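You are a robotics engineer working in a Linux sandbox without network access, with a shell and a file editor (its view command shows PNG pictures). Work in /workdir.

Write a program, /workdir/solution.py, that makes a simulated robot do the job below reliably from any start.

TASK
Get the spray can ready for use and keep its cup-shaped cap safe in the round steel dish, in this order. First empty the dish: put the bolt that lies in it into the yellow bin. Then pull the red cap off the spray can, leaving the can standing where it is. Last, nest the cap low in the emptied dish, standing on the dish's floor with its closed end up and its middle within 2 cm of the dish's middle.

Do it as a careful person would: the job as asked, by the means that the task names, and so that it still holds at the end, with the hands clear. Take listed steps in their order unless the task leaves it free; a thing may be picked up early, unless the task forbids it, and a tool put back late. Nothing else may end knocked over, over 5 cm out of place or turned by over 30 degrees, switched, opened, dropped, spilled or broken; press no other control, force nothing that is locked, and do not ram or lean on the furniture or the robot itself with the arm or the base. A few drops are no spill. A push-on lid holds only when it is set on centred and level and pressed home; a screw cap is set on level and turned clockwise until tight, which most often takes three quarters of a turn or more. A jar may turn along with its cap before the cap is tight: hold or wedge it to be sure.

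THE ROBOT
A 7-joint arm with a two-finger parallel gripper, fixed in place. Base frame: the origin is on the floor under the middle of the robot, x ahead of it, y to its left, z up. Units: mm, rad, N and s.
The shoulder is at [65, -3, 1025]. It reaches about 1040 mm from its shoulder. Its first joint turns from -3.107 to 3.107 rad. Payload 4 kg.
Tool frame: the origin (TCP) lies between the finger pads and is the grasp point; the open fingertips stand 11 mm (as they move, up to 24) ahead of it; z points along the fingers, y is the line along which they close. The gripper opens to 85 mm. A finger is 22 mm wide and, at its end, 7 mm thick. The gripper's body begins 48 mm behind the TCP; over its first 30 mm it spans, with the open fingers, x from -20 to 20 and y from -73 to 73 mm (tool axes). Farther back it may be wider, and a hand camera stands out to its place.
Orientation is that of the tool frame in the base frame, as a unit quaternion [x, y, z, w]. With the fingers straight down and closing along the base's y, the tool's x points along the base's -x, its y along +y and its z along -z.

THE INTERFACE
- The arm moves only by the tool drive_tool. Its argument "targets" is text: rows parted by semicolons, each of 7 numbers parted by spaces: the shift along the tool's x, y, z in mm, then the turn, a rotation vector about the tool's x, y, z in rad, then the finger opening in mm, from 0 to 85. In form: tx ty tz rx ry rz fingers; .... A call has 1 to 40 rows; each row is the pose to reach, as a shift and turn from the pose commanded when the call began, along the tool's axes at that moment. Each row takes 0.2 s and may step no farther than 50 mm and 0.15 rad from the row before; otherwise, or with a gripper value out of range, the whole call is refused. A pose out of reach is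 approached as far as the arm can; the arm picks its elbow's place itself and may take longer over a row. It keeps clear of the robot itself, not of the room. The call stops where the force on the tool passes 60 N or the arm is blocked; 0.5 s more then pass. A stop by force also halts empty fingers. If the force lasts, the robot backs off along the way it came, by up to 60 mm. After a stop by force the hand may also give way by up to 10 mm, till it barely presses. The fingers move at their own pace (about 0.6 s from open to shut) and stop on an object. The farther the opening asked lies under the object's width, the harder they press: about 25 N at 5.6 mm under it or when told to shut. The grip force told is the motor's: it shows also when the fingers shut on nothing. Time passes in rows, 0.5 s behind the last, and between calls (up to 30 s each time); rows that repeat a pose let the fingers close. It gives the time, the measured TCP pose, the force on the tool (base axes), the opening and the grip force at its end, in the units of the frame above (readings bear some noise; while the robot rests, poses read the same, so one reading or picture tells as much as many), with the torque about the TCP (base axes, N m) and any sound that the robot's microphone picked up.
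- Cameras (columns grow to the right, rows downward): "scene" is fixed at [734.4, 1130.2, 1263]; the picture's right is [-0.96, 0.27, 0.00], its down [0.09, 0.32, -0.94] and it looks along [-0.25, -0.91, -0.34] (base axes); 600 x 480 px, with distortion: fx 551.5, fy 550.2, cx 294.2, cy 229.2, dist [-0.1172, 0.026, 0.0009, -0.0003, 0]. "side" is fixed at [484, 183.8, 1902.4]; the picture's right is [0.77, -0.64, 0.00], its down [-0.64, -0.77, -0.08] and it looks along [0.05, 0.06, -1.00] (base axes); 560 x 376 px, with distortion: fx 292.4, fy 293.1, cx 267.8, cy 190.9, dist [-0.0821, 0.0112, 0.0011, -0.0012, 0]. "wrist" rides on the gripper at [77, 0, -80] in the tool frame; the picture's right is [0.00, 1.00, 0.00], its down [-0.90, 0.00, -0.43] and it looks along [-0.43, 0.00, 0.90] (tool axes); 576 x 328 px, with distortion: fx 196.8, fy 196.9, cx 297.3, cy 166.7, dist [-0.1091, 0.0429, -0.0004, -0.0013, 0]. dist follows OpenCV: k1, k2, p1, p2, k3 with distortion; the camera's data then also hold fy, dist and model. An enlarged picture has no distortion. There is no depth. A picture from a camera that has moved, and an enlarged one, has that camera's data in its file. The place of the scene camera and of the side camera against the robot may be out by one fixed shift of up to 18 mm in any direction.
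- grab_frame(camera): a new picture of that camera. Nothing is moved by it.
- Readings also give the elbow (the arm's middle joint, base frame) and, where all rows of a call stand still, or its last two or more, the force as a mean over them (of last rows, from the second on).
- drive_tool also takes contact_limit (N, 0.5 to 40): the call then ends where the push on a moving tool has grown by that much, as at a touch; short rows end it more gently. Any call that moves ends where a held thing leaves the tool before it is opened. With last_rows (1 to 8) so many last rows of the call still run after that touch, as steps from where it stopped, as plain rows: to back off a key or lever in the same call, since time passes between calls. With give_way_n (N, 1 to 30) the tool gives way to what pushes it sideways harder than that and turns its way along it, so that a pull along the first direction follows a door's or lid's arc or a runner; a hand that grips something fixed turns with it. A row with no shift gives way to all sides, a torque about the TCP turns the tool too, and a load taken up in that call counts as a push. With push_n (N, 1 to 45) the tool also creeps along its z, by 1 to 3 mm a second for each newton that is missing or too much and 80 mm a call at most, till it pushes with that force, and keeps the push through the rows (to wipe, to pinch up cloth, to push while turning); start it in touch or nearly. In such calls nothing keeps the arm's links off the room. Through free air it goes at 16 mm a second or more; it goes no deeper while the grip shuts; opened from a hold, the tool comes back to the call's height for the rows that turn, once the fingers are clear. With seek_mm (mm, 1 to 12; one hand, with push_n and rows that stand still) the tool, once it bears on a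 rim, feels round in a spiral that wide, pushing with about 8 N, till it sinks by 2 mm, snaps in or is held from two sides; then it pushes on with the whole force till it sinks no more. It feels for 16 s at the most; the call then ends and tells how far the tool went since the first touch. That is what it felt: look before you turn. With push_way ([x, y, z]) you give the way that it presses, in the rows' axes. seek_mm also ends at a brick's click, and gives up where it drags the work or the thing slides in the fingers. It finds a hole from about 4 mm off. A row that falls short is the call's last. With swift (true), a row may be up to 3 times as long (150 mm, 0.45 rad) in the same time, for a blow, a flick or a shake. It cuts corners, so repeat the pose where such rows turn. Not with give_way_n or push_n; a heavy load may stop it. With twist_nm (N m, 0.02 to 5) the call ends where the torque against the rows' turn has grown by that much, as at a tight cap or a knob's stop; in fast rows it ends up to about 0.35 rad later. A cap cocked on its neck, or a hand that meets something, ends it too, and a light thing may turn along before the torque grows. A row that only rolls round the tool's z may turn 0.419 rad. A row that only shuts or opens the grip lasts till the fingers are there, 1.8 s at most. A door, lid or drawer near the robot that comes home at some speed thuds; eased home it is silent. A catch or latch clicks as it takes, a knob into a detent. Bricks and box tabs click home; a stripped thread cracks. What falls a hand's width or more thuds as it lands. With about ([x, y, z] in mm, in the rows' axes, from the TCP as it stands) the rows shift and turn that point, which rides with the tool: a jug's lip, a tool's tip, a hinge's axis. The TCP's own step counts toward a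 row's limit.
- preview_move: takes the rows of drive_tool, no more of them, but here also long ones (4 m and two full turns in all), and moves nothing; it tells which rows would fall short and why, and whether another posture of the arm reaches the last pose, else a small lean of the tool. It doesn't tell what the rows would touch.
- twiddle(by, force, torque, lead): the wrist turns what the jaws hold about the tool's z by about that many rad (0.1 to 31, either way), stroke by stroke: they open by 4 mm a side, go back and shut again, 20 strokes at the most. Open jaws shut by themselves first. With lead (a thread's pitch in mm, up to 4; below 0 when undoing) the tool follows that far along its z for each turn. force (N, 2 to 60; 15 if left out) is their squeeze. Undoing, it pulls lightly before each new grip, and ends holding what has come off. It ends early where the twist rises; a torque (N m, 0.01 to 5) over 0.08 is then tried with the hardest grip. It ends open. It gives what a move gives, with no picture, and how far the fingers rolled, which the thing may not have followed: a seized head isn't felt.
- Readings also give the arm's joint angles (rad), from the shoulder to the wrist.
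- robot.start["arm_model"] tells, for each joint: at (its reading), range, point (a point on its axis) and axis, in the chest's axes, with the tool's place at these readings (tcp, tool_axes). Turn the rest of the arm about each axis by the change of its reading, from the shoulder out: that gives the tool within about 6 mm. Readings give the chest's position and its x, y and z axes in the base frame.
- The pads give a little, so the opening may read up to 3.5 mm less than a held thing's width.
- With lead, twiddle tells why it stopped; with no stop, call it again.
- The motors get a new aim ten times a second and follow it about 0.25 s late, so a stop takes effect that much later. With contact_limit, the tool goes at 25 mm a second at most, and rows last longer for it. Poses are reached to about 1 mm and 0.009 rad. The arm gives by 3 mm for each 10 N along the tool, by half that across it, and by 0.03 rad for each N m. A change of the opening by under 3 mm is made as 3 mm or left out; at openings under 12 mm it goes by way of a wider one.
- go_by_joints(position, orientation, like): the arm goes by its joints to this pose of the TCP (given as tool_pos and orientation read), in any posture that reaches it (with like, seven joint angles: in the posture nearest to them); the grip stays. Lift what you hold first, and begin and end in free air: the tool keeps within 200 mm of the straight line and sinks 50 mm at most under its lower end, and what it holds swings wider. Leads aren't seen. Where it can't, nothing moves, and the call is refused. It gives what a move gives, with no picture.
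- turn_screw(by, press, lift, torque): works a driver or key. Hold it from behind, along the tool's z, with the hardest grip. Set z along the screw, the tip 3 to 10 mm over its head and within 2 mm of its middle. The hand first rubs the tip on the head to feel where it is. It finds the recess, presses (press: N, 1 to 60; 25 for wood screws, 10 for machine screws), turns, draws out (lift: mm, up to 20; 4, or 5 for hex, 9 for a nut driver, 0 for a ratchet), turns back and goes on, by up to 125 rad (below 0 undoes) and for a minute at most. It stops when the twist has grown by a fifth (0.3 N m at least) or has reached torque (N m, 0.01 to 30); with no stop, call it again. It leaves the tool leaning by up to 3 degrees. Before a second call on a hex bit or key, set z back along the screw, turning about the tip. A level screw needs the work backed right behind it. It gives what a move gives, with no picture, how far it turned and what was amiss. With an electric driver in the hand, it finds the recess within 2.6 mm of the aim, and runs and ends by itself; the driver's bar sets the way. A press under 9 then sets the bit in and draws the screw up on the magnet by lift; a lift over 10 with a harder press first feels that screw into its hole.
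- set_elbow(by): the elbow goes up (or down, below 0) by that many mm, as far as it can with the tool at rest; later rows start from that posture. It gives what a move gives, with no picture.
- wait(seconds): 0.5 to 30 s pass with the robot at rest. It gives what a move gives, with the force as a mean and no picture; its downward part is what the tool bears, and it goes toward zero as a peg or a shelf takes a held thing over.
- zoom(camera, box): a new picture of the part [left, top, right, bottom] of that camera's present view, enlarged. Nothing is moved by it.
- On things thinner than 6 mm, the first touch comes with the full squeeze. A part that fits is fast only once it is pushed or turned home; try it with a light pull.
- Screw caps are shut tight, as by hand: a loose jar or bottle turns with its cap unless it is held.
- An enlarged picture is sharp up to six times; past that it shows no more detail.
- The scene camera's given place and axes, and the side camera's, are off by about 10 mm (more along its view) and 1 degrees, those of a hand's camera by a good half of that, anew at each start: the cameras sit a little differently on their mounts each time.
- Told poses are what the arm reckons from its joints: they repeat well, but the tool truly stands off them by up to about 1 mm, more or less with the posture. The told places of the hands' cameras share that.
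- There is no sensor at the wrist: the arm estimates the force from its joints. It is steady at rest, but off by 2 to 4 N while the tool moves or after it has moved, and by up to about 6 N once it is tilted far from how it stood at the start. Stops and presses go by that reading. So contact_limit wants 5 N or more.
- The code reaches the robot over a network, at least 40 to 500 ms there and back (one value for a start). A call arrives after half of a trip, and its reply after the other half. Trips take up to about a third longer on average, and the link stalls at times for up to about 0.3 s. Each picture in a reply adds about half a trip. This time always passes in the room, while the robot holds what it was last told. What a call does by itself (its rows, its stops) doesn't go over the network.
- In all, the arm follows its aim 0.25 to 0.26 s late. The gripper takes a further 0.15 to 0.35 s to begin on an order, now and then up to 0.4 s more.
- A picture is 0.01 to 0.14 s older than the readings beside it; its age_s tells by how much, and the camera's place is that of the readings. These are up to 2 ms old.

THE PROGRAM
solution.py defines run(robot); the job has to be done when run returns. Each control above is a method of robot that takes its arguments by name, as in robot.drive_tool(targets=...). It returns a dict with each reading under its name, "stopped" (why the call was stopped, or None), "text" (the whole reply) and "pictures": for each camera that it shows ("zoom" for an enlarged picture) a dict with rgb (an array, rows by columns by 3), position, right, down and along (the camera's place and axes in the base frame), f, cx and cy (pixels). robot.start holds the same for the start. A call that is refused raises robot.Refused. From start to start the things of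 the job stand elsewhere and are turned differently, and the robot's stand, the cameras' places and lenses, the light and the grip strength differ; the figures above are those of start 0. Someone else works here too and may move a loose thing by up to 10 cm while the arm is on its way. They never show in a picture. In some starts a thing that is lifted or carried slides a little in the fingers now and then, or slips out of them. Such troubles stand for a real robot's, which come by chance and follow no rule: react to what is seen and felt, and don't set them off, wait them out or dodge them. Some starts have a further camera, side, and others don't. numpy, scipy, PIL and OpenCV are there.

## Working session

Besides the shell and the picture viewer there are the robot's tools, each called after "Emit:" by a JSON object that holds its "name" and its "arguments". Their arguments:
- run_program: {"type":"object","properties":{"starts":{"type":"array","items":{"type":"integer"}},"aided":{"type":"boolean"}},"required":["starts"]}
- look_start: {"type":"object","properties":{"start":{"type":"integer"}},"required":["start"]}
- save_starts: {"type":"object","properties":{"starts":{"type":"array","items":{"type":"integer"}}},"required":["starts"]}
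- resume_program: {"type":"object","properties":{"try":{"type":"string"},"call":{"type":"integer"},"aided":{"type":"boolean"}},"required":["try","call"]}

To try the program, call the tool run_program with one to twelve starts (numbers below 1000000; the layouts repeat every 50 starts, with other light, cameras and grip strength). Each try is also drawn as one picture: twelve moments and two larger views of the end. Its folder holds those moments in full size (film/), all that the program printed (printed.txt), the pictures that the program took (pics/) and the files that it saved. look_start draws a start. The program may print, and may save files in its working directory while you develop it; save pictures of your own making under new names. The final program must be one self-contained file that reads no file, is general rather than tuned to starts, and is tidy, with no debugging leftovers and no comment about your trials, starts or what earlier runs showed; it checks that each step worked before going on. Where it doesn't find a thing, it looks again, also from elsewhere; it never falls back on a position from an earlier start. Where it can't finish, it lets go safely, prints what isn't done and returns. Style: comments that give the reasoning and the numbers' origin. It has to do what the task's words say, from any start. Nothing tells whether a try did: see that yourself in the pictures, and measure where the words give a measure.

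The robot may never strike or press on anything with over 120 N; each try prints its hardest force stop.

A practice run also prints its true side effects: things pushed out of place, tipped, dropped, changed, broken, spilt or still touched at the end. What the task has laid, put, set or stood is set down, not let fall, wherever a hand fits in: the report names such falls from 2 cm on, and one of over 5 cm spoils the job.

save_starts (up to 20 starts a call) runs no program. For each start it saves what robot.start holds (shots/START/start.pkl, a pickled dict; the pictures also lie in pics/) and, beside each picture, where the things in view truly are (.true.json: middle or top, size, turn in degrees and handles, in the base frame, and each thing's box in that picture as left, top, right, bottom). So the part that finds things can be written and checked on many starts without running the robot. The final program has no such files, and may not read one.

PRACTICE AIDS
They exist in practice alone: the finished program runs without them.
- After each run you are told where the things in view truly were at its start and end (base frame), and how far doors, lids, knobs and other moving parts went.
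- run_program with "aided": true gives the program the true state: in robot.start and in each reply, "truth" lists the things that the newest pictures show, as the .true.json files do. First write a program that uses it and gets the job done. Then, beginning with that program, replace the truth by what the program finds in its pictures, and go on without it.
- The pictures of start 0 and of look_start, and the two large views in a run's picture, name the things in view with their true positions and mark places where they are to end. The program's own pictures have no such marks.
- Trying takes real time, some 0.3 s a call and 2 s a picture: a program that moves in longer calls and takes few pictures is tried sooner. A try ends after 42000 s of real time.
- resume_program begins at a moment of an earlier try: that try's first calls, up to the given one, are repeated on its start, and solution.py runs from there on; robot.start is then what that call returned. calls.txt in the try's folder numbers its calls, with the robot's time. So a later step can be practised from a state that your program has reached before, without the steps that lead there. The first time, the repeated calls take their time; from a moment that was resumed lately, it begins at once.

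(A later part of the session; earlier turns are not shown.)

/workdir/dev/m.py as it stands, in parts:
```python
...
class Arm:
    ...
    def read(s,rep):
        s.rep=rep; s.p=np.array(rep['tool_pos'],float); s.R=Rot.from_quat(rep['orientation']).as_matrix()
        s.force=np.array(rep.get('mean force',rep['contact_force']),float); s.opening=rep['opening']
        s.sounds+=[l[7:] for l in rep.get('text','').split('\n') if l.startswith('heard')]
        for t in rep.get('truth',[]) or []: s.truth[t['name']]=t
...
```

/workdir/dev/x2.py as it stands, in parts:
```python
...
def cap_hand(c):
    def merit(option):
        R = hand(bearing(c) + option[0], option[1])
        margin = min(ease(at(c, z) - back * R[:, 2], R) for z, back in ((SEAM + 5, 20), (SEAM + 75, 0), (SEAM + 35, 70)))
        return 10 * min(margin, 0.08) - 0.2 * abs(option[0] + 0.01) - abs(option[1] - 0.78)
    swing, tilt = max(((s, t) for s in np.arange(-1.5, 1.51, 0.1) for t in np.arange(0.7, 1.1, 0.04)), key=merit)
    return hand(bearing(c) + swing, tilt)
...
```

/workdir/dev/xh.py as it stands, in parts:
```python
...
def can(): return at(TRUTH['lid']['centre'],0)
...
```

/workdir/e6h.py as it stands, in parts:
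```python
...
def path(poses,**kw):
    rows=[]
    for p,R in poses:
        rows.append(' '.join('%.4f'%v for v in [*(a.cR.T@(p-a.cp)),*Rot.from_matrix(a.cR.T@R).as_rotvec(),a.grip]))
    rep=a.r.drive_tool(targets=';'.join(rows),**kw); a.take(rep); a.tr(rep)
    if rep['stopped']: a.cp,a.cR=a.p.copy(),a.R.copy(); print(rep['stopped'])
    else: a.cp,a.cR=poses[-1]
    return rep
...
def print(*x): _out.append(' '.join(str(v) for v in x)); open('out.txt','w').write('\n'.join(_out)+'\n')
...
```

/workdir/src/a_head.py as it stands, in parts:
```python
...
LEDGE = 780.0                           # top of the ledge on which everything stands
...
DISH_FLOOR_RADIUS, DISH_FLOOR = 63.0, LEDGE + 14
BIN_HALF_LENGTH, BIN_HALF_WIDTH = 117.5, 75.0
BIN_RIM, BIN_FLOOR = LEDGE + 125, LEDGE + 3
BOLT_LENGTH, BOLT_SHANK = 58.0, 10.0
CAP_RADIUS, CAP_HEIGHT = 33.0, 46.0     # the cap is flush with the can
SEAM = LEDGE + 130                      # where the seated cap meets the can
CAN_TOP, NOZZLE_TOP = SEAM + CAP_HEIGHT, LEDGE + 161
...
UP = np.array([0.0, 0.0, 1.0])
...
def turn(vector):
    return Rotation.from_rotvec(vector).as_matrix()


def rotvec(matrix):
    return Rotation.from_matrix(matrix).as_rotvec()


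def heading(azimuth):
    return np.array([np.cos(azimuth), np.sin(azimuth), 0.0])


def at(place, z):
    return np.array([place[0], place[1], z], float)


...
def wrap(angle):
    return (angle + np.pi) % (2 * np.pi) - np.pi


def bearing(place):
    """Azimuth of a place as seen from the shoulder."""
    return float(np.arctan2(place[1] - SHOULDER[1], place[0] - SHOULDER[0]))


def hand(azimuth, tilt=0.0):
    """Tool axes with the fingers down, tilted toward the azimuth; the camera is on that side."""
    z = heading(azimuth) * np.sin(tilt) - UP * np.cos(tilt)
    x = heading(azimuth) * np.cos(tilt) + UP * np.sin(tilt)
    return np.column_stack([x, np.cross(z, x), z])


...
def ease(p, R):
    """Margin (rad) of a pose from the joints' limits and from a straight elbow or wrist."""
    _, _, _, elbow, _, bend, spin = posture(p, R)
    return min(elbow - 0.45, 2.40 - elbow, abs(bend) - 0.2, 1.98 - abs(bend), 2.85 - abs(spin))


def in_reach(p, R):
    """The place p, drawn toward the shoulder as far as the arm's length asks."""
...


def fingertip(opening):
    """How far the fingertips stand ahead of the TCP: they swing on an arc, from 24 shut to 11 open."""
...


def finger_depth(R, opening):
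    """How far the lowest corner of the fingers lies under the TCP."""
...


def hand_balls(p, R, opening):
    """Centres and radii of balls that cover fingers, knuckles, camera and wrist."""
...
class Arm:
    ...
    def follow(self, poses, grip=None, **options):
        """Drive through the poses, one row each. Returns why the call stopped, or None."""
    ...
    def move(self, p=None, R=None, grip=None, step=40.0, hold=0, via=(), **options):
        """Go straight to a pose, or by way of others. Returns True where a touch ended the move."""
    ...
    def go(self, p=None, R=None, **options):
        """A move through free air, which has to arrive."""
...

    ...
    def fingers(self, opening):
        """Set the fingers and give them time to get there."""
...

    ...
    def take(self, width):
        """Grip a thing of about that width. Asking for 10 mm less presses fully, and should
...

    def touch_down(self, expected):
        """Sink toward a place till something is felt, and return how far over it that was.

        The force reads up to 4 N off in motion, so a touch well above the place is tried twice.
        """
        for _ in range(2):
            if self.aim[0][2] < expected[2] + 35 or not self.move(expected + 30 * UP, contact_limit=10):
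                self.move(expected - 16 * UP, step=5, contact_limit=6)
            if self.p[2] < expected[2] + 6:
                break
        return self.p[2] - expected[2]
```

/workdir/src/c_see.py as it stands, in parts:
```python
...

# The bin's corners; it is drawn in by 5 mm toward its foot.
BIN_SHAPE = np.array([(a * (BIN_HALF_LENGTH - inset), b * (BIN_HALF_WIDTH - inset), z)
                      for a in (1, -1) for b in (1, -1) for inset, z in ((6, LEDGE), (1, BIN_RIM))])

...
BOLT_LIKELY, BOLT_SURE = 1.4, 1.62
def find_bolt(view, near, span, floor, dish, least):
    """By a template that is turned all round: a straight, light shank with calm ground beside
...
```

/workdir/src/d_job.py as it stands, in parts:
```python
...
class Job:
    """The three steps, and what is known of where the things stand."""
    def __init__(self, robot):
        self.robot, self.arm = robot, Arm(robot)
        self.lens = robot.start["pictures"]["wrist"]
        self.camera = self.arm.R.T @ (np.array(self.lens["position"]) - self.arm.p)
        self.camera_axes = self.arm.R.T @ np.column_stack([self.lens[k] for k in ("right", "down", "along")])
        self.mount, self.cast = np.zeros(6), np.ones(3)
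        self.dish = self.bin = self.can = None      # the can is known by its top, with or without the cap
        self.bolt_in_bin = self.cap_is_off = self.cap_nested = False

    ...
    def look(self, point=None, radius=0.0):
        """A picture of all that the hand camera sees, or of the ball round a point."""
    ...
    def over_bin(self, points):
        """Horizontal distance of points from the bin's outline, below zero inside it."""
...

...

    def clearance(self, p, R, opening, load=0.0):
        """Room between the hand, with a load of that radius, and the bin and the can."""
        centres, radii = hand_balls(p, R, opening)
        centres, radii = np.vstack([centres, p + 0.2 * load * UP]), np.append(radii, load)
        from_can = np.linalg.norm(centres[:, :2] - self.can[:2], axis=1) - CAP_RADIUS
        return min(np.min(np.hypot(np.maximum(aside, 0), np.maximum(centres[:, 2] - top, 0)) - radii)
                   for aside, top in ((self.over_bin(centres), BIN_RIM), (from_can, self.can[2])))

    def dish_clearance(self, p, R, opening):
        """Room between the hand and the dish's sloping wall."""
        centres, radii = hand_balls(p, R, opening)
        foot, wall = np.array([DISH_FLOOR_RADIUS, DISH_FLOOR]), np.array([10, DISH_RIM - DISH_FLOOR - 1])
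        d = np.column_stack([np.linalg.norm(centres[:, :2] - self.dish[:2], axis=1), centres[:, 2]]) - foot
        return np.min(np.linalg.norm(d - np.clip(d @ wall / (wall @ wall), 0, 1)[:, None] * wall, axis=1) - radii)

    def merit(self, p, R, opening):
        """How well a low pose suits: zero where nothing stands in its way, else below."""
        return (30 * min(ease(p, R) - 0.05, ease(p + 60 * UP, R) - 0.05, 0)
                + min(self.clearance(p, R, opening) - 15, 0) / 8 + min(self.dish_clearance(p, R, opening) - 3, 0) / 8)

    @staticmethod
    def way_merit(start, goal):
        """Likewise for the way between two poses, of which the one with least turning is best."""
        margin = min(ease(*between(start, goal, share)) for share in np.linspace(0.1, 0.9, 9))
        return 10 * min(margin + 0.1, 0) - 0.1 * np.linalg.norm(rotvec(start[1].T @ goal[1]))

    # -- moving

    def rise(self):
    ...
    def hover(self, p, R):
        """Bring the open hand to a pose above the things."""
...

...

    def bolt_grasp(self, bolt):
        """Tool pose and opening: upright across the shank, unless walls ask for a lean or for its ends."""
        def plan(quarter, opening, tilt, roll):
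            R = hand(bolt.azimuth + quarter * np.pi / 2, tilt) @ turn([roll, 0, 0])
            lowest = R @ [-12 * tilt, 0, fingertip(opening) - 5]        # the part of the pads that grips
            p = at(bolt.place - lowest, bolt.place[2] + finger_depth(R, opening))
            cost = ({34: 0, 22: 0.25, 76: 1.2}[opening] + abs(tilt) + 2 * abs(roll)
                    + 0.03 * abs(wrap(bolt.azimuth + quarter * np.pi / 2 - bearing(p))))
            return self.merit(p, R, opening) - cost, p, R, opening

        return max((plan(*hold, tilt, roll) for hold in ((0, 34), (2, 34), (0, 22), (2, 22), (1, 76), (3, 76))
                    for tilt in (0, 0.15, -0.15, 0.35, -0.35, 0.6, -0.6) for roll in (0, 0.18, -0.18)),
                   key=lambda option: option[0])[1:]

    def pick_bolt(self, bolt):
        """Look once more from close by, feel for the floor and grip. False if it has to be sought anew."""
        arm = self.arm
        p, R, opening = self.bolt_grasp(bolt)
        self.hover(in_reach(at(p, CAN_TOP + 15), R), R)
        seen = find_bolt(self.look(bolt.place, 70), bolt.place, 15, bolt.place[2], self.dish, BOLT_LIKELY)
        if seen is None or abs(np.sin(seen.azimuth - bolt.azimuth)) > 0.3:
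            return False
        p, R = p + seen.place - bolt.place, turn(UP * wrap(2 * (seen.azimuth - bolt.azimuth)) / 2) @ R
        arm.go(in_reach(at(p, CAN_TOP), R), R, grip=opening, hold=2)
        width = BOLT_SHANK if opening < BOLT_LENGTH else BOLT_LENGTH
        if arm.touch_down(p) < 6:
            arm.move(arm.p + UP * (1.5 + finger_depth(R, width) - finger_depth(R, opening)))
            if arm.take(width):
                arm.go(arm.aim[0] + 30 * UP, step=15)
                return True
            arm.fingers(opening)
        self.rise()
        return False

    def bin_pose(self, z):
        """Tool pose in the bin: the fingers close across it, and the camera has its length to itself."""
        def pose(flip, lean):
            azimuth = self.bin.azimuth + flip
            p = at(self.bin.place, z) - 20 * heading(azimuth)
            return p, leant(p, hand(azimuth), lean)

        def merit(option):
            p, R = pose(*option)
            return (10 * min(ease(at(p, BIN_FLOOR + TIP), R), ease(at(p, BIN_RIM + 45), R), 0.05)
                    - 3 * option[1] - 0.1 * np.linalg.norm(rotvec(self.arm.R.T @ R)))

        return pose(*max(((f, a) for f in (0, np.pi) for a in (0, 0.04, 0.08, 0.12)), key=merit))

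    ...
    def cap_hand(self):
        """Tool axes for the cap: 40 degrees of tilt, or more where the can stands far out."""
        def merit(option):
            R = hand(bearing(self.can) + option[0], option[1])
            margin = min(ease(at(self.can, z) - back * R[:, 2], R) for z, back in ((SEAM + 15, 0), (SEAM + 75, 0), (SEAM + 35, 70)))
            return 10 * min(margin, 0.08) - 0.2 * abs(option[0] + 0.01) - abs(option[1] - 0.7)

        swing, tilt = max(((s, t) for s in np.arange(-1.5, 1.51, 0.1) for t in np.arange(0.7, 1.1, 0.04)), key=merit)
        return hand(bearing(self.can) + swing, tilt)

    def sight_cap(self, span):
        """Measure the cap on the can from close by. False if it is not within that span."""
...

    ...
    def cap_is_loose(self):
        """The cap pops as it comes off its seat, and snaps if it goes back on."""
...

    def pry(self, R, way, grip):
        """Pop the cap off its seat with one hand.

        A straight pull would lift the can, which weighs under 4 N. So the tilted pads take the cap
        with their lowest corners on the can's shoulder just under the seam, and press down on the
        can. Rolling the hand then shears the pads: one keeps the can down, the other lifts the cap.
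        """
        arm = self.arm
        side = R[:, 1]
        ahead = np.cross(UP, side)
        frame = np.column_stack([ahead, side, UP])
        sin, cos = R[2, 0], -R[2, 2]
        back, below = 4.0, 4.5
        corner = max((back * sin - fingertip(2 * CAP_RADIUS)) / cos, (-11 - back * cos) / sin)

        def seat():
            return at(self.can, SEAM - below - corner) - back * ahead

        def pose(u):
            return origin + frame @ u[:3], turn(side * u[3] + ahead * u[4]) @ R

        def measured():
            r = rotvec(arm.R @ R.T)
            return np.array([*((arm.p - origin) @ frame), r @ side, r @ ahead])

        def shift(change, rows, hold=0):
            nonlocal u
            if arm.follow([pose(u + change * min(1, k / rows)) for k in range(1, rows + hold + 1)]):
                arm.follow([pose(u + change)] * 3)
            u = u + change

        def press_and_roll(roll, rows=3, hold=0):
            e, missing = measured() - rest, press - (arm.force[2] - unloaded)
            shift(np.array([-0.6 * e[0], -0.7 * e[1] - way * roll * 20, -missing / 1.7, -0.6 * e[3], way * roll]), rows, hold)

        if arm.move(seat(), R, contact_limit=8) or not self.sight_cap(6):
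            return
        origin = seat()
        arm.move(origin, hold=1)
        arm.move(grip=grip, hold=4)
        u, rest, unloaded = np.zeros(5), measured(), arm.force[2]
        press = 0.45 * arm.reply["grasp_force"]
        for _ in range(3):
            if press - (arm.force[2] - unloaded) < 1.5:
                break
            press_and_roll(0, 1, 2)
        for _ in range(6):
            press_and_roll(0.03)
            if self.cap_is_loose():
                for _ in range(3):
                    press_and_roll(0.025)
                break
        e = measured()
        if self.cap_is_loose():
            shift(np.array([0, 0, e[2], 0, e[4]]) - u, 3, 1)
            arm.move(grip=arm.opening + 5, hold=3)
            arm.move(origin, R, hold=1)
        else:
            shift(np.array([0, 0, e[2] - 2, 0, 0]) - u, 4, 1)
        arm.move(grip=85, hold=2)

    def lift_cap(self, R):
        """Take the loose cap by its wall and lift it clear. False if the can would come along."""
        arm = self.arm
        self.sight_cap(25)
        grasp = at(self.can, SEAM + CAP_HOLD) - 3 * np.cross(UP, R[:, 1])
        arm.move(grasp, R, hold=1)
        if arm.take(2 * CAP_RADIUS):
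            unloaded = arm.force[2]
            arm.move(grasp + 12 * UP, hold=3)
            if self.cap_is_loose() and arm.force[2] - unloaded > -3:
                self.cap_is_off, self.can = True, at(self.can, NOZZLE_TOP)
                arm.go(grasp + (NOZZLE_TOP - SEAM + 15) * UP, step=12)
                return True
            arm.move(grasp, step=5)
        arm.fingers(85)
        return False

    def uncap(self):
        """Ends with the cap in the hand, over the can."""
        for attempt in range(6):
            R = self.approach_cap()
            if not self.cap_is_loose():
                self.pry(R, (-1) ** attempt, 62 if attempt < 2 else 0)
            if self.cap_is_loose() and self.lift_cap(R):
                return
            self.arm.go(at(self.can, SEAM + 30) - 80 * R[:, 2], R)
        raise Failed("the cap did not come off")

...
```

```bash
cd /workdir; cp -r src src_v2; python - <<'EOF'
s=open('src/d_job.py').read()
a=s.index('    def pry(self, R, way, grip):'); b=s.index('    def lift_cap(self, R):')
new='''    def pry(self, R, way, grip):
        """Pop the cap off its seat with one hand, and leave it loose on the can.

        A straight pull would lift the can, which weighs under 4 N. So the hand is rolled till one pad
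        reaches 3 mm under the seam and the other ends over it. It then presses down and rolls on: the
        low pad keeps the can on the ledge, while the high one pulls the cap up.
        """
        arm, side = self.arm, R[:, 1]
        ahead = np.cross(UP, side)
        frame = np.column_stack([ahead, side, UP])
        corner = np.array([11, 0, fingertip(2 * CAP_RADIUS)])       # of the pads: forward, at their end
        past, rolled = 8.0, 0.08        # with that corner less far past the can's axis, the can may squirt out
        height = SEAM - 3 + CAP_RADIUS * rolled - past * R[2, 0] / R[2, 2]
        u = np.array([past, 0, 0, 0, way * rolled])     # the corner's place ahead, aside and up; pitch; roll

        def pose(u):
            Q = turn(side * u[3] + ahead * u[4]) @ R
            return at(self.can, height) + frame @ u[:3] - Q @ corner, Q

        def measured():
            r = rotvec(arm.R @ R.T)
            return np.array([*((arm.p + arm.R @ corner - at(self.can, height)) @ frame), r @ side, r @ ahead])

        def shift(change, rows, hold):
            nonlocal u
            if arm.follow([pose(u + change * min(1, k / rows)) for k in range(1, rows + hold + 1)]):
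                arm.follow([pose(u + change)] * 3)
            u = u + change

        def correction():
            """Undoes most of what the arm has given way by, and makes up the press at 1.7 N a millimetre."""
            gave = measured() - rest
            return np.array([-0.6 * gave[0], -0.7 * gave[1], (arm.force[2] - pressed) / 1.7, -0.6 * gave[3], 0])

        if arm.move(*pose(u), contact_limit=8) or not self.sight_cap(6):
            return
        arm.move(*pose(u), hold=1)
        shift(0.8 * (u - measured()), 1, 2)
        arm.move(grip=grip, hold=4)
        if arm.reply["grasp_force"] < 18:
            arm.move(grip=grip - 4, hold=3)
        gripped, rest = u, measured()
        pressed = arm.force[2] + 0.42 * arm.reply["grasp_force"]    # a pad slides at 0.65 of the grip
        for _ in range(3):
            if arm.force[2] < pressed - 1.5:
                shift(correction(), 1, 2)
        for roll, aside in ((0.12, 2), (0.06, 0)):      # the first roll bends the arm 2 mm aside
            shift(correction() + [0, -way * aside, 15 * roll, 0, way * roll], round(roll / 0.02), 0)
            risen = (measured() - rest)[2]
            if self.cap_is_loose() or arm.opening < 2 * CAP_RADIUS - 6 or risen < -6:
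                break
        # Opened under load, the pads would drag the cap home; opened higher up, they would drop it askew.
        shift(gripped + [0, 0, max(risen, 0) + 1 if self.cap_is_loose() else risen, 0, 0] - u, 4, 1)
        arm.move(grip=74, hold=2)
        arm.move(grip=85, hold=2)

'''
s=s[:a]+new+s[b:]
s=s.replace('''        """Tool axes for the cap: 40 degrees of tilt, or more where the can stands far out."""''','''        """Tool axes for the cap: 45 degrees of tilt, or more where the can stands far out."""''')
s=s.replace("((SEAM + 15, 0), (SEAM + 75, 0), (SEAM + 35, 70)))","((SEAM + 5, 20), (SEAM + 75, 0), (SEAM + 35, 70)))").replace("- abs(option[1] - 0.7)\n","- abs(option[1] - 0.78)\n")
s=s.replace("self.pry(R, (-1) ** attempt, 62 if attempt < 2 else 0)","self.pry(R, (-1) ** attempt, max(61 - 3 * attempt, 55))")
open('src/d_job.py','w').write(s)
EOF
./mk see ""; cat dev/ev.sh dev/lg.sh dev/f.sh; grep -c . runs/044_start26/out.txt
```

```text
#!/bin/bash
for d in runs/$1_start*; do grep -h -E "MOVED (parts|pene)|REFUSED|DROP|thud|snap|left the|Trace|Error" $d/out.txt | grep -v press_and_roll | sed -E 's/ j \[[^]]*\]//; s/ F \[[^]]*\]//; s/ +/ /g; s/STOP stopped in row/S/' | cut -c1-${2:-140} | head -8 | sed "s|^|${d#runs/*_start}: |"; done | head -60
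#!/bin/bash
# lg.sh run from to
grep -v MOVED runs/$1/out.txt | awk -v a=$2 -v b=$3 '$1>=a && $1<=b' | sed -E 's/ j \[[^]]*\]//; s/ +/ /g; s/STOP stopped in row/S/; s/\[ /[/g' | cut -c1-${4:-165} | head -60
#!/bin/bash
# f.sh run fromCall nLines
awk -v a=$2 '$1==a{p=1} p' runs/$1/out.txt | grep -v " zoom " | grep -vE "(swing|rise)/" | sed -E 's/ F \[[^]]*\]//; s/ j \[[^]]*\]//; s/ +/ /g; s/STOP stopped in row/S/; s/\[ /[/g; s/ c \[[^]]*\]\/[0-9]+//; s/NOTE //' | cut -c1-${4:-130} | head -$3
745
```

```bash
cd /workdir; grep -nE "pick_bolt|lay_bolt|NOTE bolt|MOVED|heard|set_in" runs/044_start26/out.txt | sed -E "s/ j \[[^]]*\]//" | cut -c1-170 | head -90
```

```text
16:   NOTE bolt [585.8 251.6] 4.71 2.25
18:   NOTE bolt [585.8 250.8] 4.71 2.11
21:14 25s hover/pick_bolt [586.2 250.5 972. ] F [-0.3 -0.5  0.6] o 85.2 0.1 b [585, 250, 803]/0 
22:15 zoom pick_bolt/empty_dish
23:   NOTE bolt [585.  250.8] 4.71 1.94
24:16 27s pick_bolt/empty_dish [585.4 250.5 956.5] F [ 0.5 -1.   0.2] o 33.5 0.1 b [585, 250, 803]/0 
25:17 32s touch_down/pick_bolt [585.5 250.2 847.6] F [-0.5  0.6  3. ] o 33.5 0.1 b [585, 250, 803]/0 
26:18 34s touch_down/pick_bolt [586.1 250.3 817.3] F [ 0.  -0.6  3.9] o 33.5 0.2 b [585, 250, 802]/0 STOP stopped in row 9: the force on the tool changed by as much a
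27:19 35s pick_bolt/empty_dish [585.3 251.1 819.3] F [ 0.5 -0.3  1.7] o 33.5 0.1 b [585, 250, 803]/0 
29:21 38s pick_bolt/empty_dish [585.7 250.2 849.7] F [-0.6  0.1  1.3] o 9.6 40.8 b [585, 249, 833]/0 
30:22 40s carry/lay_bolt_in_bin [585.5 250.1 950.1] F [-0.6  0.5 -1. ] o 9.6 40.9 b [585, 249, 933]/0 
31:23 42s carry/lay_bolt_in_bin [595.1  43.5 950.4] F [-0.1 -0.4  2.6] o 0.0 33.5 b [549, 42, 812]/100 heard: thud STOP stopped in row 10: the held thing left the tool; t
32:24 44s carry/lay_bolt_in_bin [595.   43.6 949.9] F [ 0.1 -0.5  2.4] o 0.0 32.9 b [524, 43, 787]/60 
37:   NOTE bolt [525.2  45. ] 0.39 2.25
41:   NOTE bolt [525.5  44.2] 0.39 2.33
44:34 58s hover/pick_bolt [522.9  46.7 971. ] F [-0.7  0.3  2.9] o 85.2 0.1 b [524, 43, 787]/60 
45:35 zoom pick_bolt/empty_dish
46:   NOTE bolt [522.7  45.2] 0.26 2.3
47:36 60s pick_bolt/empty_dish [520.5  47.8 956.5] F [-0.5 -0.1  2.3] o 34.4 0.0 b [524, 43, 787]/60 
48:37 66s touch_down/pick_bolt [520.6  46.7 837.6] F [-1.   0.7  2.2] o 34.4 0.1 b [524, 43, 787]/60 
49:38 68s touch_down/pick_bolt [520.7  47.4 808.1] F [-0.6  0.3  2.8] o 34.4 0.0 b [524, 43, 787]/60 STOP stopped in row 8: the force on the tool changed by as much a
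50:39 69s pick_bolt/empty_dish [520.9  47.4 808.2] F [-0.6  0.3  2.2] o 34.4 0.1 b [524, 43, 787]/60 
52:41 72s pick_bolt/empty_dish [520.9  46.8 838.2] F [ 0.4  0.2 -0.3] o 9.6 40.7 b [523, 42, 817]/65 
53:42 74s carry/lay_bolt_in_bin [521.1  47.4 927.4] F [0.4 0.3 0.7] o 0.0 32.7 b [552, 6, 791]/16 STOP stopped in row 5: the held thing left the tool; the commande
54:43 75s carry/lay_bolt_in_bin [521.2  47.5 927.5] F [0.2 0.2 1. ] o 0.0 33.5 b [548, 13, 788]/60 
59:   NOTE bolt [548.3  10.6] 0.92 2.45
61:   NOTE bolt [547.3   9.3] 0.92 2.45
64:51 88s hover/pick_bolt [548.1   8.7 971.5] F [-0.4  0.8  2.7] o 85.2 0.0 b [548, 13, 788]/60 
65:52 zoom pick_bolt/empty_dish
66:   NOTE bolt [546.8  12.1] 0.79 2.47
67:53 90s pick_bolt/empty_dish [547.1  12.  956.6] F [0.4 0.8 2.6] o 76.3 0.1 b [548, 13, 788]/60 
68:54 96s touch_down/pick_bolt [547.4  12.3 826.1] F [1.2 2.2 4. ] o 76.3 0.0 b [548, 13, 788]/60 
69:55 98s touch_down/pick_bolt [547.6  11.8 798. ] F [0.3 2.3 4.5] o 76.3 0.5 b [548, 13, 788]/60 STOP stopped in row 9: the force on the tool changed by as much a
70:56 99s pick_bolt/empty_dish [547.8  12.4 804.2] F [0.5 1.9 0.6] o 76.3 0.1 b [548, 13, 788]/60 
72:58 102s pick_bolt/empty_dish [547.4  12.  834.3] F [-0.5  2.1 -0.2] o 57.7 40.6 b [547, 12, 818]/59 
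73:59 103s carry/set_in_dish [547.2  12.7 921.8] F [0.  1.  1.7] o 48.0 0.0 b [524, -46, 789]/66 STOP stopped in row 5: the held thing left the tool; the commande
74:60 104s carry/set_in_dish [547.4  12.5 921.8] F [-0.1  1.1  2. ] o 48.0 0.2 b [522, -45, 788]/60 
79:   NOTE bolt [521.4 -43.6] 4.19 2.31
83:   NOTE bolt [520.4 -48.6] 4.19 2.43
86:70 122s hover/pick_bolt [521.  -49.4 970.1] F [0.3 1.8 2.8] o 85.2 0.0 b [522, -45, 788]/60 
87:71 zoom pick_bolt/empty_dish
88:   NOTE bolt [522.  -45.8] 4.19 2.47
89:72 123s pick_bolt/empty_dish [522.2 -46.4 955.7] F [0.4 0.6 2.6] o 76.0 0.2 b [522, -45, 788]/60 
90:73 126s touch_down/pick_bolt [523.6 -45.5 911.7] F [-0.6  1.5  3.5] o 76.3 0.4 b [522, -45, 788]/60 STOP stopped in row 2: the force on the tool changed by as much a
91:74 127s touch_down/pick_bolt [523.9 -44.8 910.6] F [-1.1  1.3  4.9] o 76.9 0.6 b [522, -45, 788]/60 STOP stopped in row 1: the force on the tool changed by as much a
92:75 129s rise/pick_bolt [ 524.1  -45.5 1040.1] F [0.6 0.8 1.2] o 76.0 0.1 b [522, -45, 788]/60 
96:   NOTE bolt [522.8 -44.4] 4.19 2.4
98:   NOTE bolt [520.8 -47.9] 4.19 2.46
101:82 141s hover/pick_bolt [521.4 -48.5 970.4] F [0.3 1.4 1.8] o 85.2 0.0 b [522, -45, 788]/60 
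102:83 zoom pick_bolt/empty_dish
103:   NOTE bolt [522.8 -44.4] 4.19 2.49
104:84 142s pick_bolt/empty_dish [523.2 -45.  955.8] F [0.8 1.7 2.3] o 76.0 0.0 b [522, -45, 788]/60 
105:85 145s touch_down/pick_bolt [523.3 -45.1 912. ] F [0.3 1.2 3.8] o 76.3 0.0 b [522, -45, 788]/60 STOP stopped in row 2: the force on the tool changed by as much a
106:86 147s touch_down/pick_bolt [525.1 -43.2 910.5] F [-0.4  1.2  3.7] o 76.9 0.6 b [522, -45, 788]/60 STOP stopped in row 1: the force on the tool changed by as much a
107:87 148s rise/pick_bolt [ 525.3  -41.7 1039.9] F [0.2 1.3 1.6] o 76.0 0.2 b [522, -45, 788]/60 
111:   NOTE bolt [521.7 -44.7] 4.19 2.32
113:   NOTE bolt [520.4 -48.6] 4.19 2.45
116:94 160s hover/pick_bolt [520.8 -49.1 970.7] F [0.2 0.5 2.6] o 85.2 0.1 b [522, -45, 788]/60 
117:95 zoom pick_bolt/empty_dish
118:   NOTE bolt [522.4 -45.1] 4.19 2.48
119:96 162s pick_bolt/empty_dish [522.9 -45.2 955.9] F [-0.6  0.1  1.8] o 76.0 0.1 b [522, -45, 788]/60 
120:97 165s touch_down/pick_bolt [523.4 -45.3 912.8] F [-0.5  1.2  3.3] o 76.0 0.2 b [522, -45, 788]/60 STOP stopped in row 2: the force on the tool changed by as much a
121:98 166s touch_down/pick_bolt [523.4 -45.1 911.8] F [-0.8  0.7  3.1] o 76.3 0.1 b [522, -45, 788]/60 STOP stopped in row 1: the force on the tool changed by as much a
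122:99 168s rise/pick_bolt [ 523.8  -45.  1040.7] F [-0.5  1.7  0.5] o 76.0 0.1 b [522, -45, 788]/60 
126:   NOTE bolt [522.8 -44.4] 4.19 2.31
128:   NOTE bolt [520.4 -48.6] 4.19 2.45
131:106 180s hover/pick_bolt [521.3 -49.8 970.3] F [0.7 1.6 3.3] o 85.2 0.0 b [522, -45, 788]/60 
132:107 zoom pick_bolt/empty_dish
133:   NOTE bolt [522.4 -45.1] 4.19 2.51
134:108 181s pick_bolt/empty_dish [523.2 -45.3 955.9] F [-0.1  0.7  2.9] o 76.0 0.0 b [522, -45, 788]/60 
135:109 184s touch_down/pick_bolt [523.8 -45.5 912.2] F [0.1 1.  2.9] o 76.3 0.3 b [522, -45, 788]/60 STOP stopped in row 2: the force on the tool changed by as much a
136:110 185s touch_down/pick_bolt [525.8 -43.5 910.5] F [-0.9  0.9  3.5] o 76.3 0.1 b [522, -45, 788]/60 STOP stopped in row 1: the force on the tool changed by as much a
137:111 187s rise/pick_bolt [ 526.1  -43.  1040.2] F [0.5 1.4 1.5] o 76.0 0.1 b [522, -45, 788]/60 
141:   NOTE bolt [522.8 -44.4] 4.19 2.36
143:   NOTE bolt [522.4 -45.1] 4.19 2.45
146:118 199s hover/pick_bolt [523.4 -44.8 971. ] F [0.1 2.1 3.4] o 85.2 0.0 b [522, -45, 788]/60 
147:119 zoom pick_bolt/empty_dish
148:   NOTE bolt [522.8 -44.4] 4.19 2.48
149:120 201s pick_bolt/empty_dish [523.6 -43.6 955.9] F [0.5 1.1 2.6] o 76.0 0.0 b [522, -45, 788]/60 
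150:121 204s touch_down/pick_bolt [524.5 -42.8 911.3] F [-0.2  0.9  4.5] o 76.3 0.2 b [522, -45, 788]/60 STOP stopped in row 2: the force on the tool changed by as much a
151:122 205s touch_down/pick_bolt [526.4 -41.8 909.4] F [-0.7  0.4  3.8] o 76.9 0.0 b [522, -45, 788]/60 STOP stopped in row 1: the force on the tool changed by as much a
152:123 207s rise/pick_bolt [ 526.3  -41.1 1040.5] F [0.6 1.9 1.9] o 76.0 0.0 b [522, -45, 788]/60 
156:   NOTE bolt [522.8 -44.4] 4.19 2.28
158:   NOTE bolt [522.4 -45.1] 4.19 2.43
161:130 219s hover/pick_bolt [523.7 -45.5 971. ] F [0.9 0.8 2.5] o 85.2 0.0 b [522, -45, 788]/60 
162:131 zoom pick_bolt/empty_dish
163:   NOTE bolt [522.  -45.8] 4.19 2.47
164:132 220s pick_bolt/empty_dish [522.7 -46.5 956.3] F [0.9 0.8 3.4] o 76.0 0.1 b [522, -45, 788]/60 
165:133 223s touch_down/pick_bolt [523.5 -45.9 911.3] F [-0.9  1.   3. ] o 76.3 0.2 b [522, -45, 788]/60 STOP stopped in row 2: the force on the tool changed by as much a
166:134 225s touch_down/pick_bolt [526.2 -44.8 909.2] F [-1.3  1.1  3.4] o 76.3 0.4 b [522, -45, 788]/60 STOP stopped in row 1: the force on the tool changed by as much a
```

```bash
cd /workdir; for s in 18 23 24 27 28; do echo "== $s"; grep -E "pick_bolt|lay_bolt|MOVED|heard|set_in|take" runs/044_start$s/out.txt | grep -v zoom | grep -E "STOP|MOVED|heard|take|hover|rise" | grep -vE "pry|press_and|nest_cap|lift_cap" | sed -E "s/ j \[[^]]*\]//; s/ +/ /g; s/STOP stopped in row/S/" | cut -c1-150 | head -14; done; ls runs/044_start26; cat runs/044_start26/printed.txt
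```

```text
== 18
14 26s hover/pick_bolt [535.1 249.5 971.3] F [0.2 0.1 1.5] o 85.2 0.0 b [535, 250, 803]/0 
18 35s touch_down/pick_bolt [536.2 250.2 817.8] F [ 0. -0.7 1.8] o 33.6 0.1 b [535, 250, 802]/0 S 9: the force on the tool changed by as much a
20 38s fingers/take [536.3 250.3 820.1] F [ 0.1 -0.7 -0.5] o 9.6 33.6 b [536, 250, 803]/0 
23 43s carry/lay_bolt_in_bin [523.2 17.7 950.3] F [0.4 0.6 1.1] o 0.0 27.3 b [449, 41, 813]/155 heard: thud S 12: the held thing left the tool; the co
59 87s hover/pick_bolt [398.7 102. 970.6] F [ 0.1 -0.1 1.6] o 85.2 0.1 b [400, 102, 786]/47 
63 97s touch_down/pick_bolt [401.9 102.1 803.8] F [ 0. -0.7 2.1] o 33.6 0.0 b [400, 102, 786]/47 S 8: the force on the tool changed by as much a
65 100s fingers/take [401.7 102.3 806.1] F [-0.3 -0.6 0.7] o 10.1 33.6 b [400, 101, 787]/43 
73 114s touch_down/lay_bolt_in_bin [ 511.8 -215.7 816. ] F [-0.2 0.4 -1.2] o 9.6 34.0 b [510, -217, 796]/34 S 7: the force on the tool changed by as m
74 115s touch_down/lay_bolt_in_bin [ 511.6 -215.6 814.4] F [ 0.5 0. -0.5] o 9.6 33.9 b [509, -216, 795]/33 S 2: the force on the tool changed by as mu
107 161s fingers/take [595. 622.8 939.6] F [-1.5 -0.4 3.6] o 64.8 33.3 l [597, 625, 936]/1 c [593, 626, 861]/0 
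120 175s fingers/take [594.7 621.5 939.6] F [-0.8 -0.7 2.6] o 64.8 27.7 l [597, 624, 936]/1 c [593, 626, 861]/1 
129 190s touch_down/set_in_dish [535.5 251.3 820.6] F [-0.6 -0.9 1.4] o 60.0 17.3 l [538, 254, 817]/0 c [593, 627, 861]/0 S 9: the force on the tool c
== 23
14 30s hover/pick_bolt [483.4 247.3 971.4] F [-0.8 -0.2 0.8] o 85.1 0.2 b [485, 250, 803]/0 
18 40s touch_down/pick_bolt [487. 247.6 816.9] F [-1.6 -0.6 3. ] o 34.6 0.4 b [485, 250, 802]/0 S 8: the force on the tool changed by as much a
20 44s fingers/take [487. 247.6 819. ] F [0.2 0.7 1. ] o 9.6 21.0 b [487, 250, 803]/0 
22 46s carry/lay_bolt_in_bin [487.2 247.6 935.3] F [-0.3 0.1 -1.1] o 0.0 17.2 b [471, 236, 801]/60 S 5: the held thing left the tool; the commande
31 63s hover/pick_bolt [471.6 235.5 971.4] F [-1.5 -0.1 1.1] o 85.1 0.1 b [471, 236, 801]/60 
35 74s touch_down/pick_bolt [472.7 235.3 816.8] F [-1.9 -0.5 3.4] o 34.3 0.1 b [471, 236, 801]/60 S 9: the force on the tool changed by as much a
37 77s fingers/take [472.6 235.4 819.1] F [-1.1 0.2 0.3] o 9.9 20.6 b [471, 236, 801]/60 
45 93s touch_down/lay_bolt_in_bin [ 485.8 -130.8 808.9] F [-1.5 -0.5 1.7] o 9.9 20.5 b [484, -130, 791]/60 S 8: the force on the tool changed by as mu
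119 210s fingers/take [411.8 503.6 937.9] F [-0.4 0.2 -1.3] o 66.0 18.9 l [415, 506, 934]/0 c [415, 506, 861]/0 
128 225s touch_down/set_in_dish [483.6 248.7 821. ] F [-1.6 0.4 0.6] o 65.3 17.0 l [485, 249, 817]/0 c [415, 506, 861]/0 S 9: the force on the tool ch
== 24
14 25s hover/pick_bolt [534.4 199.3 971.2] F [-1.6 -0.2 0.3] o 85.1 0.0 b [535, 200, 803]/0 
18 34s touch_down/pick_bolt [534.3 204.9 823. ] F [-0.8 0.3 1.3] o 34.4 0.0 b [565, 197, 803]/0 S 8: the force on the tool changed by as much a
20 37s fingers/take [533.5 205. 825.2] F [-1.5 0.6 -1.4] o 0.0 29.1 b [565, 197, 803]/0 
22 41s rise/pick_bolt [ 533.2 204.4 1041.3] F [-0.8 0.5 -1. ] o 33.9 0.0 b [565, 197, 803]/0 
29 54s hover/pick_bolt [565.1 196.6 971.1] F [-1.9 1. 0.3] o 85.1 0.0 b [565, 197, 803]/0 
33 63s touch_down/pick_bolt [564.8 198.4 816.3] F [-2. 0.3 1.8] o 34.4 0.2 b [565, 197, 802]/0 S 9: the force on the tool changed by as much a
35 66s fingers/take [565. 198.6 818.7] F [-2.2 0.9 -0.6] o 9.6 40.6 b [565, 197, 803]/0 
43 79s touch_down/lay_bolt_in_bin [502.1 -26.5 808.7] F [-2. 2.5 0.2] o 9.6 40.7 b [501, -27, 793]/1 S 8: the force on the tool changed by as much a
74 121s fingers/take [615.9 372.7 938.2] F [-1.9 1.6 -1.1] o 65.9 35.0 l [619, 374, 934]/0 c [619, 374, 861]/0 
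83 133s touch_down/set_in_dish [535. 198.9 821.5] F [ 0.3 0.5 -0.2] o 65.9 35.2 l [538, 200, 817]/0 c [619, 374, 861]/0 S 9: the force on the tool cha
== 27
14 26s hover/pick_bolt [534.6 148.6 970.4] F [-1.2 -0.4 -1.7] o 85.1 0.0 b [535, 150, 803]/0 
18 35s touch_down/pick_bolt [536.6 152.8 817.4] F [-0.7 -1.6 0.4] o 34.8 0.0 b [535, 150, 802]/0 S 9: the force on the tool changed by as much a
20 38s fingers/take [536.8 152.7 819.8] F [-1. -1.7 -1.8] o 9.7 33.2 b [536, 150, 803]/2 
22 40s carry/lay_bolt_in_bin [537.1 152.9 920. ] F [-0.2 -0.3 -1.7] o 0.0 27.6 b [565, 150, 800]/119 S 4: the held thing left the tool; the commande
31 57s hover/pick_bolt [562.2 149.1 971.7] F [-2. -1. -1.3] o 85.1 0.1 b [565, 150, 800]/119 
35 65s touch_down/pick_bolt [561.7 149.3 817.6] F [-1.2 -0.5 1.5] o 33.7 0.1 b [565, 150, 800]/119 S 8: the force on the tool changed by as much a
37 68s fingers/take [561.8 149.4 820. ] F [-0.6 -1.4 -1.5] o 9.9 34.0 b [563, 150, 801]/118 
45 82s touch_down/lay_bolt_in_bin [ 494.9 -238.9 809.9] F [-2.8 -1.8 0.7] o 9.9 33.7 b [496, -237, 791]/118 S 8: the force on the tool changed by as m
78 124s fingers/take [637.4 513.8 937.7] F [-1.9 -1.2 -3. ] o 65.1 27.1 l [640, 516, 934]/0 c [640, 516, 861]/0 
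102 167s fingers/take [688.2 355.3 807.5] F [-2.3 -3.5 -0.2] o 60.7 14.6 l [689, 355, 807]/180 c [640, 516, 861]/0 
106 176s touch_down/set_in_dish [534.2 147.9 828.8] F [-0.5 -1.3 -0.2] o 60.1 16.3 l [533, 148, 828]/90 c [640, 516, 861]/0 S 9: the force on the tool
131 227s fingers/take [532.6 148.2 831.8] F [-1.2 -1.3 0.7] o 60.5 15.4 l [533, 148, 827]/90 c [640, 516, 861]/0 
135 236s touch_down/set_in_dish [534. 147.5 823.2] F [-1.7 -1.7 2.3] o 60.1 14.6 l [533, 143, 817]/0 c [640, 516, 861]/0 S 8: the force on the tool ch
136 237s touch_down/set_in_dish [534.1 147.8 822.7] F [-1.2 -0.7 1.6] o 60.1 14.9 l [533, 144, 817]/0 c [640, 516, 861]/0 S 3: the force on the tool c
== 28
17 32s hover/pick_bolt [531.8 149.1 971.8] F [ 0.4 0.9 -0.6] o 85.2 0.5 b [535, 150, 803]/0 
21 41s touch_down/pick_bolt [537.2 147.7 821.7] F [-0.2 0.4 -0.5] o 34.3 0.1 b [504, 150, 803]/0 S 8: the force on the tool changed by as much a
23 44s fingers/take [536.8 147.4 824.7] F [-0.2 0.2 -0.5] o 0.0 18.6 b [504, 150, 803]/0 
25 48s rise/pick_bolt [ 536.6 148.1 1041.5] F [ 0.9 -0.1 -0.9] o 34.0 0.0 b [504, 150, 803]/0 
32 62s hover/pick_bolt [500.7 148.1 971.7] F [ 1.5 0.2 -0.1] o 85.2 0.1 b [504, 150, 803]/0 
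36 71s touch_down/pick_bolt [504.7 146.6 817. ] F [ 1.2 0.1 -0.6] o 34.3 0.0 b [504, 150, 803]/0 S 9: the force on the tool changed by as much a
38 74s fingers/take [504.7 146.4 819.1] F [ 0.9 0.4 -0.9] o 9.5 22.6 b [504, 150, 803]/2 
40 76s carry/lay_bolt_in_bin [504.5 147. 924.4] F [ 1.1 0.5 -0.4] o 0.0 18.1 b [525, 125, 800]/119 S 4: the held thing left the tool; the commande
49 93s hover/pick_bolt [520.1 122.6 970.9] F [ 0.5 0.6 -0.8] o 85.2 0.1 b [525, 125, 800]/119 
53 102s touch_down/pick_bolt [521.4 124.4 817.3] F [ 1.1 1.5 -0.6] o 34.0 0.1 b [525, 125, 800]/119 S 9: the force on the tool changed by as much a
55 105s fingers/take [521.5 124.3 819. ] F [ 1.1 1.8 -0.8] o 10.0 22.9 b [523, 125, 801]/119 
63 120s touch_down/lay_bolt_in_bin [ 523.5 -318.1 808.8] F [-0.9 0.1 -0.1] o 10.0 22.6 b [525, -318, 790]/120 S 8: the force on the tool changed by as
94 167s fingers/take [627.8 320.4 938.1] F [-0.5 -0.1 -1.3] o 65.6 19.8 l [632, 322, 934]/0 c [632, 322, 861]/0 
103 180s touch_down/set_in_dish [534.5 148.4 820.8] F [-1.2 -0.8 -0.9] o 65.6 20.1 l [540, 148, 817]/0 c [632, 322, 861]/0 S 9: the force on the tool 
calls.txt
film
film.png
log.pkl
out.txt
pics
printed.txt
solution.py
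Trouble: the bolt could not be brought into the bin
Trouble: the cap did not come off
Trouble: the cap did not come off
Trouble: the cap did not come off
Not done: the cap is not off the can; the cap is not nested in the dish
```

```bash
cd /workdir; python - <<'EOF'
s=open('src/d_job.py').read()
a=s.index('    def bolt_grasp(self, bolt):'); b=s.index('    def bin_pose(self, z):')
new='''    def bolt_grasp(self, bolt):
        """Tool pose, opening and the width to be held.

        Best is upright across the shank. Near walls the hand may lean, use the edge of its pads, or
        stand askew: closing pads turn the bolt between them, or from 70 degrees on hold it by its ends.
        """
        def plan(skew, spare, tilt, roll, edge):
            sin, cos = abs(np.sin(skew)), abs(np.cos(skew))
            by_ends = cos < 0.35
            opening = min((64 if by_ends else (22 * sin + BOLT_SHANK) / cos) + spare, 78)    # a pad is 22 wide
            R = hand(bolt.azimuth + skew, tilt) @ turn([roll, 0, 0])
            lowest = R @ [edge * np.sign(tilt) - 12 * tilt, 0, fingertip(opening) - 5]  # the part of the pads that grips
            p = at(bolt.place - lowest, bolt.place[2] + finger_depth(R, opening))
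            cost = ((1.2 + cos if by_ends else 1.5 * sin) + 0.02 * (24 - spare) + abs(tilt) + 2 * abs(roll) + 0.08 * edge
                    + 0.03 * abs(wrap(bolt.azimuth + skew - bearing(p)))
                    + sum(np.linalg.norm(R - Q) < 0.3 for Q in self.misses))
            return self.merit(p, R, opening) - cost, p, R, opening, BOLT_LENGTH if by_ends else BOLT_SHANK

        options = itertools.product(np.arange(24) * np.pi / 12, (24, 12), (0, 0.15, -0.15, 0.35, -0.35, 0.55, -0.55),
                                    (0, 0.18, -0.18), (0, 8))
        return max(itertools.starmap(plan, options), key=lambda option: option[0])[1:]

    def pick_bolt(self, bolt):
        """Look once more from close by, feel for the floor and grip. False if it has to be sought anew."""
        arm = self.arm
        p, R, opening, width = self.bolt_grasp(bolt)
        self.hover(in_reach(at(p, CAN_TOP + 15), R), R)
        seen = find_bolt(self.look(bolt.place, 70), bolt.place, 15, bolt.place[2], self.dish, BOLT_LIKELY)
        if seen is None or abs(np.sin(seen.azimuth - bolt.azimuth)) > 0.3:
            return False
        p, R = p + seen.place - bolt.place, turn(UP * wrap(2 * (seen.azimuth - bolt.azimuth)) / 2) @ R
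        back = R[:, 2] / R[2, 2]        # along the fingers, so that the tips keep off a wall till the last
        arm.go(in_reach(at(p + 30 * back, CAN_TOP), R), R, grip=opening, hold=2)
        if arm.touch_down(p, back) < 6:
            arm.move(arm.p + UP * (1.5 + finger_depth(R, width) - finger_depth(R, opening)))
            if arm.take(width):
                arm.go(arm.aim[0] + 30 * back, step=15)
                self.misses = []
                return True
            arm.fingers(opening)
        self.misses.append(R)
        arm.move(at(p + 30 * back, max(arm.p[2], p[2] + 30)))
        return False

'''
s=s[:a]+new+s[b:]
s=s.replace("""        self.bolt_in_bin = self.cap_is_off""","""        self.misses = []                            # tool axes of the grasps that have missed the bolt
        self.bolt_in_bin = self.cap_is_off""")
old=s[s.index('    def clearance(self'):s.index('    def dish_clearance')]
new='''    def clearance(self, p, R, opening, load=0.0):
        """Room between the hand, with a load of that radius, and the bin and the can."""
        centres, radii = hand_balls(p, R, opening)
        centres, radii = np.vstack([centres, p + 0.2 * load * UP]), np.append(radii, load)
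        from_bin = self.over_bin(centres) + np.interp(centres[:, 2], (LEDGE, BIN_RIM), (BIN_DRAFT, 0))
        from_can = np.linalg.norm(centres[:, :2] - self.can[:2], axis=1) - CAP_RADIUS
        return min(np.min(np.hypot(np.maximum(aside, 0), np.maximum(centres[:, 2] - top, 0)) - radii)
                   for aside, top in ((from_bin, BIN_RIM), (from_can, self.can[2])))

'''
s=s.replace(old,new)
old=s[s.index('    def merit(self, p, R, opening):'):s.index('    @staticmethod')]
new='''    def merit(self, p, R, opening):
        """How well a low pose suits: zero where nothing stands in its way, else below; far below if it collides."""
        room, room_in_dish = self.clearance(p, R, opening), self.dish_clearance(p, R, opening)
        return (30 * min(ease(p, R) - 0.05, ease(p + 60 * UP, R) - 0.05, 0)
                + min(room - 15, 0) / 8 + min(room - 3, 0) / 2 + min(room_in_dish - 3, 0) / 8)

'''
s=s.replace(old,new)
open('src/d_job.py','w').write(s)

s=open('src/a_head.py').read()
s=s.replace("BIN_RIM, BIN_FLOOR = LEDGE + 125, LEDGE + 3\n","BIN_RIM, BIN_FLOOR = LEDGE + 125, LEDGE + 3\nBIN_DRAFT = 5.0                         # its walls are drawn in by so much toward the foot\n")
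s=s.replace('''    def touch_down(self, expected):
        """Sink toward a place till something is felt, and return how far over it that was.
''','''    def touch_down(self, expected, back=UP):
        """Sink toward a place, from the way back, till something is felt; return how far over it that was.
''').replace("not self.move(expected + 30 * UP, contact_limit=10):\n                self.move(expected - 16 * UP,","not self.move(expected + 30 * back, contact_limit=10):\n                self.move(expected - 16 * back,")
open('src/a_head.py','w').write(s)
s=open('src/c_see.py').read()
s=s.replace("# The bin's corners; it is drawn in by 5 mm toward its foot.","# The bin's corners, as its yellow shows them.").replace("for inset, z in ((6, LEDGE), (1, BIN_RIM))","for inset, z in ((1 + BIN_DRAFT, LEDGE), (1, BIN_RIM))")
open('src/c_see.py','w').write(s)
EOF
cat dev/x_drop.py; ./mk see ""; cat > dev/t_grasp.py <<'EOF'
import sys,time; sys.path.insert(0,'.')
from solution import *
J=Job.__new__(Job); J.misses=[]; J.dish=np.array([585,250,822.]); J.can=np.array([579,586,956.]); J.bin=Lying(np.array([609,-110,780.]),np.radians(75))
side=heading(np.radians(165))
def show(place,az):
    t=time.time(); p,R,o,w=J.bolt_grasp(Lying(place,az))
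    sk=np.degrees(wrap(np.arctan2(R[1,1],R[0,1])-np.pi/2-az))
    print('skew %4.0f tilt %.2f roll %.2f open %.0f w %.0f room %.1f dish %.1f ease %.2f off %s  %.1fs'%(sk,np.arcsin(R[2,0]),np.arcsin(R[2,1]),o,w,J.clearance(p,R,o),J.dish_clearance(p,R,o),ease(p,R),(p-place).round(),time.time()-t))
for d in (3,10,18,26,40,60,90):
    for a in (75,60,30):
        if d<29*abs(np.sin(np.radians(a-75))): continue
        print(d,a,end=' '); show(J.bin.place+side*(75+d)+30*heading(np.radians(75)),np.radians(a))
for off,a in (((0,0),1.57),((30,0),1.57),((47,0),1.57),((0,47),0),((30,0),0)):
    print('dish',off,a,end=' '); show(at(J.dish[:2]+off,DISH_FLOOR),a)
EOF
python dev/t_grasp.py
```

```text
_fo=Arm.follow; _LEFT=dict(bolt=NB,cap=NC); _RNG=[None]
def _follow(s,poses,grip=None,**o):
    w=_where(); k='bolt' if 'empty_dish' in w else 'cap'
    if _RNG[0] is None: _RNG[0]=np.random.default_rng(SEED+int(s.p.sum()*10))
    if s.holding and 'carry' in w and len(poses)>5 and _LEFT[k]>0:
        _LEFT[k]-=1; n=int(_RNG[0].integers(0,int(len(poses)*.75))); p0,R0=s.aim
        rows=[" ".join("%.4f"%v for v in (*(R0.T@(p-p0)),*rotvec(R0.T@R),s.grip if i<n else s.opening+8)) for i,(p,R) in enumerate(poses[:n+5])]
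        s._read(s.robot.drive_tool(targets=";".join(rows))); s.aim=s.p,s.R; log('   DROP',k,n,len(poses))
        _fo(s,[s.aim]*4); return 'left the tool'
    return _fo(s,poses,grip,**o)
Arm.follow=_follow
3 75 skew   86 tilt 0.35 roll 0.17 open 78 w 58 room -2.3 dish 157.8 ease 0.15 off [-6.  3. 23.]  0.5s
10 75 skew   86 tilt 0.35 roll 0.17 open 78 w 58 room 4.4 dish 157.6 ease 0.14 off [-6.  3. 23.]  0.5s
10 60 skew  101 tilt 0.35 roll 0.17 open 78 w 58 room 4.4 dish 157.6 ease 0.14 off [-6.  3. 23.]  0.5s
18 75 skew   86 tilt 0.35 roll 0.17 open 78 w 58 room 4.4 dish 157.6 ease 0.14 off [ 1.  1. 23.]  0.5s
18 60 skew  101 tilt 0.35 roll 0.17 open 78 w 58 room 4.4 dish 157.6 ease 0.14 off [ 1.  1. 23.]  0.5s
26 75 skew   85 tilt 0.55 roll 0.15 open 78 w 58 room 10.4 dish 156.8 ease 0.13 off [ 1.  1. 23.]  0.5s
26 60 skew  100 tilt 0.55 roll 0.15 open 78 w 58 room 10.4 dish 156.8 ease 0.13 off [ 1.  1. 23.]  0.5s
26 30 skew  175 tilt 0.55 roll 0.15 open 22 w 10 room 8.5 dish 206.1 ease 0.06 off [-5.  1. 27.]  0.5s
40 75 skew  -94 tilt -0.35 roll -0.17 open 78 w 58 room 17.3 dish 158.4 ease 0.12 off [ 1.  1. 23.]  0.5s
40 60 skew  -20 tilt -0.55 roll -0.15 open 40 w 10 room 14.1 dish 212.8 ease 0.11 off [-5. -0. 27.]  0.5s
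40 30 skew -180 tilt 0.55 roll 0.00 open 34 w 10 room 14.5 dish 213.5 ease 0.16 off [-3. -2. 24.]  0.5s
60 75 skew  161 tilt 0.35 roll 0.17 open 40 w 10 room 15.1 dish 204.1 ease 0.13 off [-4. -0. 28.]  0.5s
60 60 skew  176 tilt 0.35 roll 0.17 open 34 w 10 room 15.2 dish 204.2 ease 0.13 off [-4. -0. 28.]  0.5s
60 30 skew -180 tilt 0.35 roll 0.00 open 34 w 10 room 20.9 dish 214.5 ease 0.10 off [-2. -1. 24.]  0.5s
90 75 skew -180 tilt 0.00 roll 0.00 open 34 w 10 room 19.1 dish 161.0 ease 0.37 off [ 0.  0. 23.]  0.5s
90 60 skew -180 tilt 0.00 roll 0.00 open 34 w 10 room 20.8 dish 160.3 ease 0.37 off [ 0.  0. 23.]  0.5s
90 30 skew    0 tilt 0.00 roll 0.00 open 34 w 10 room 33.7 dish 201.1 ease 0.33 off [ 0.  0. 23.]  0.5s
dish (0, 0) 1.57 skew -180 tilt 0.00 roll 0.00 open 34 w 10 room 166.0 dish 36.6 ease 0.79 off [ 0.  0. 23.]  0.5s
dish (30, 0) 1.57 skew -180 tilt 0.00 roll 0.00 open 34 w 10 room 171.3 dish 8.7 ease 0.71 off [ 0.  0. 23.]  0.5s
dish (47, 0) 1.57 skew -180 tilt 0.00 roll 0.00 open 22 w 10 room 175.7 dish -1.6 ease 0.63 off [ 0.  0. 24.]  0.5s
dish (0, 47) 0 skew -180 tilt 0.00 roll 0.00 open 22 w 10 room 184.1 dish -1.6 ease 0.74 off [ 0.  0. 24.]  0.5s
dish (30, 0) 0 skew -180 tilt 0.00 roll 0.00 open 34 w 10 room 162.0 dish 17.1 ease 0.71 off [ 0.  0. 23.]  0.5s
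```

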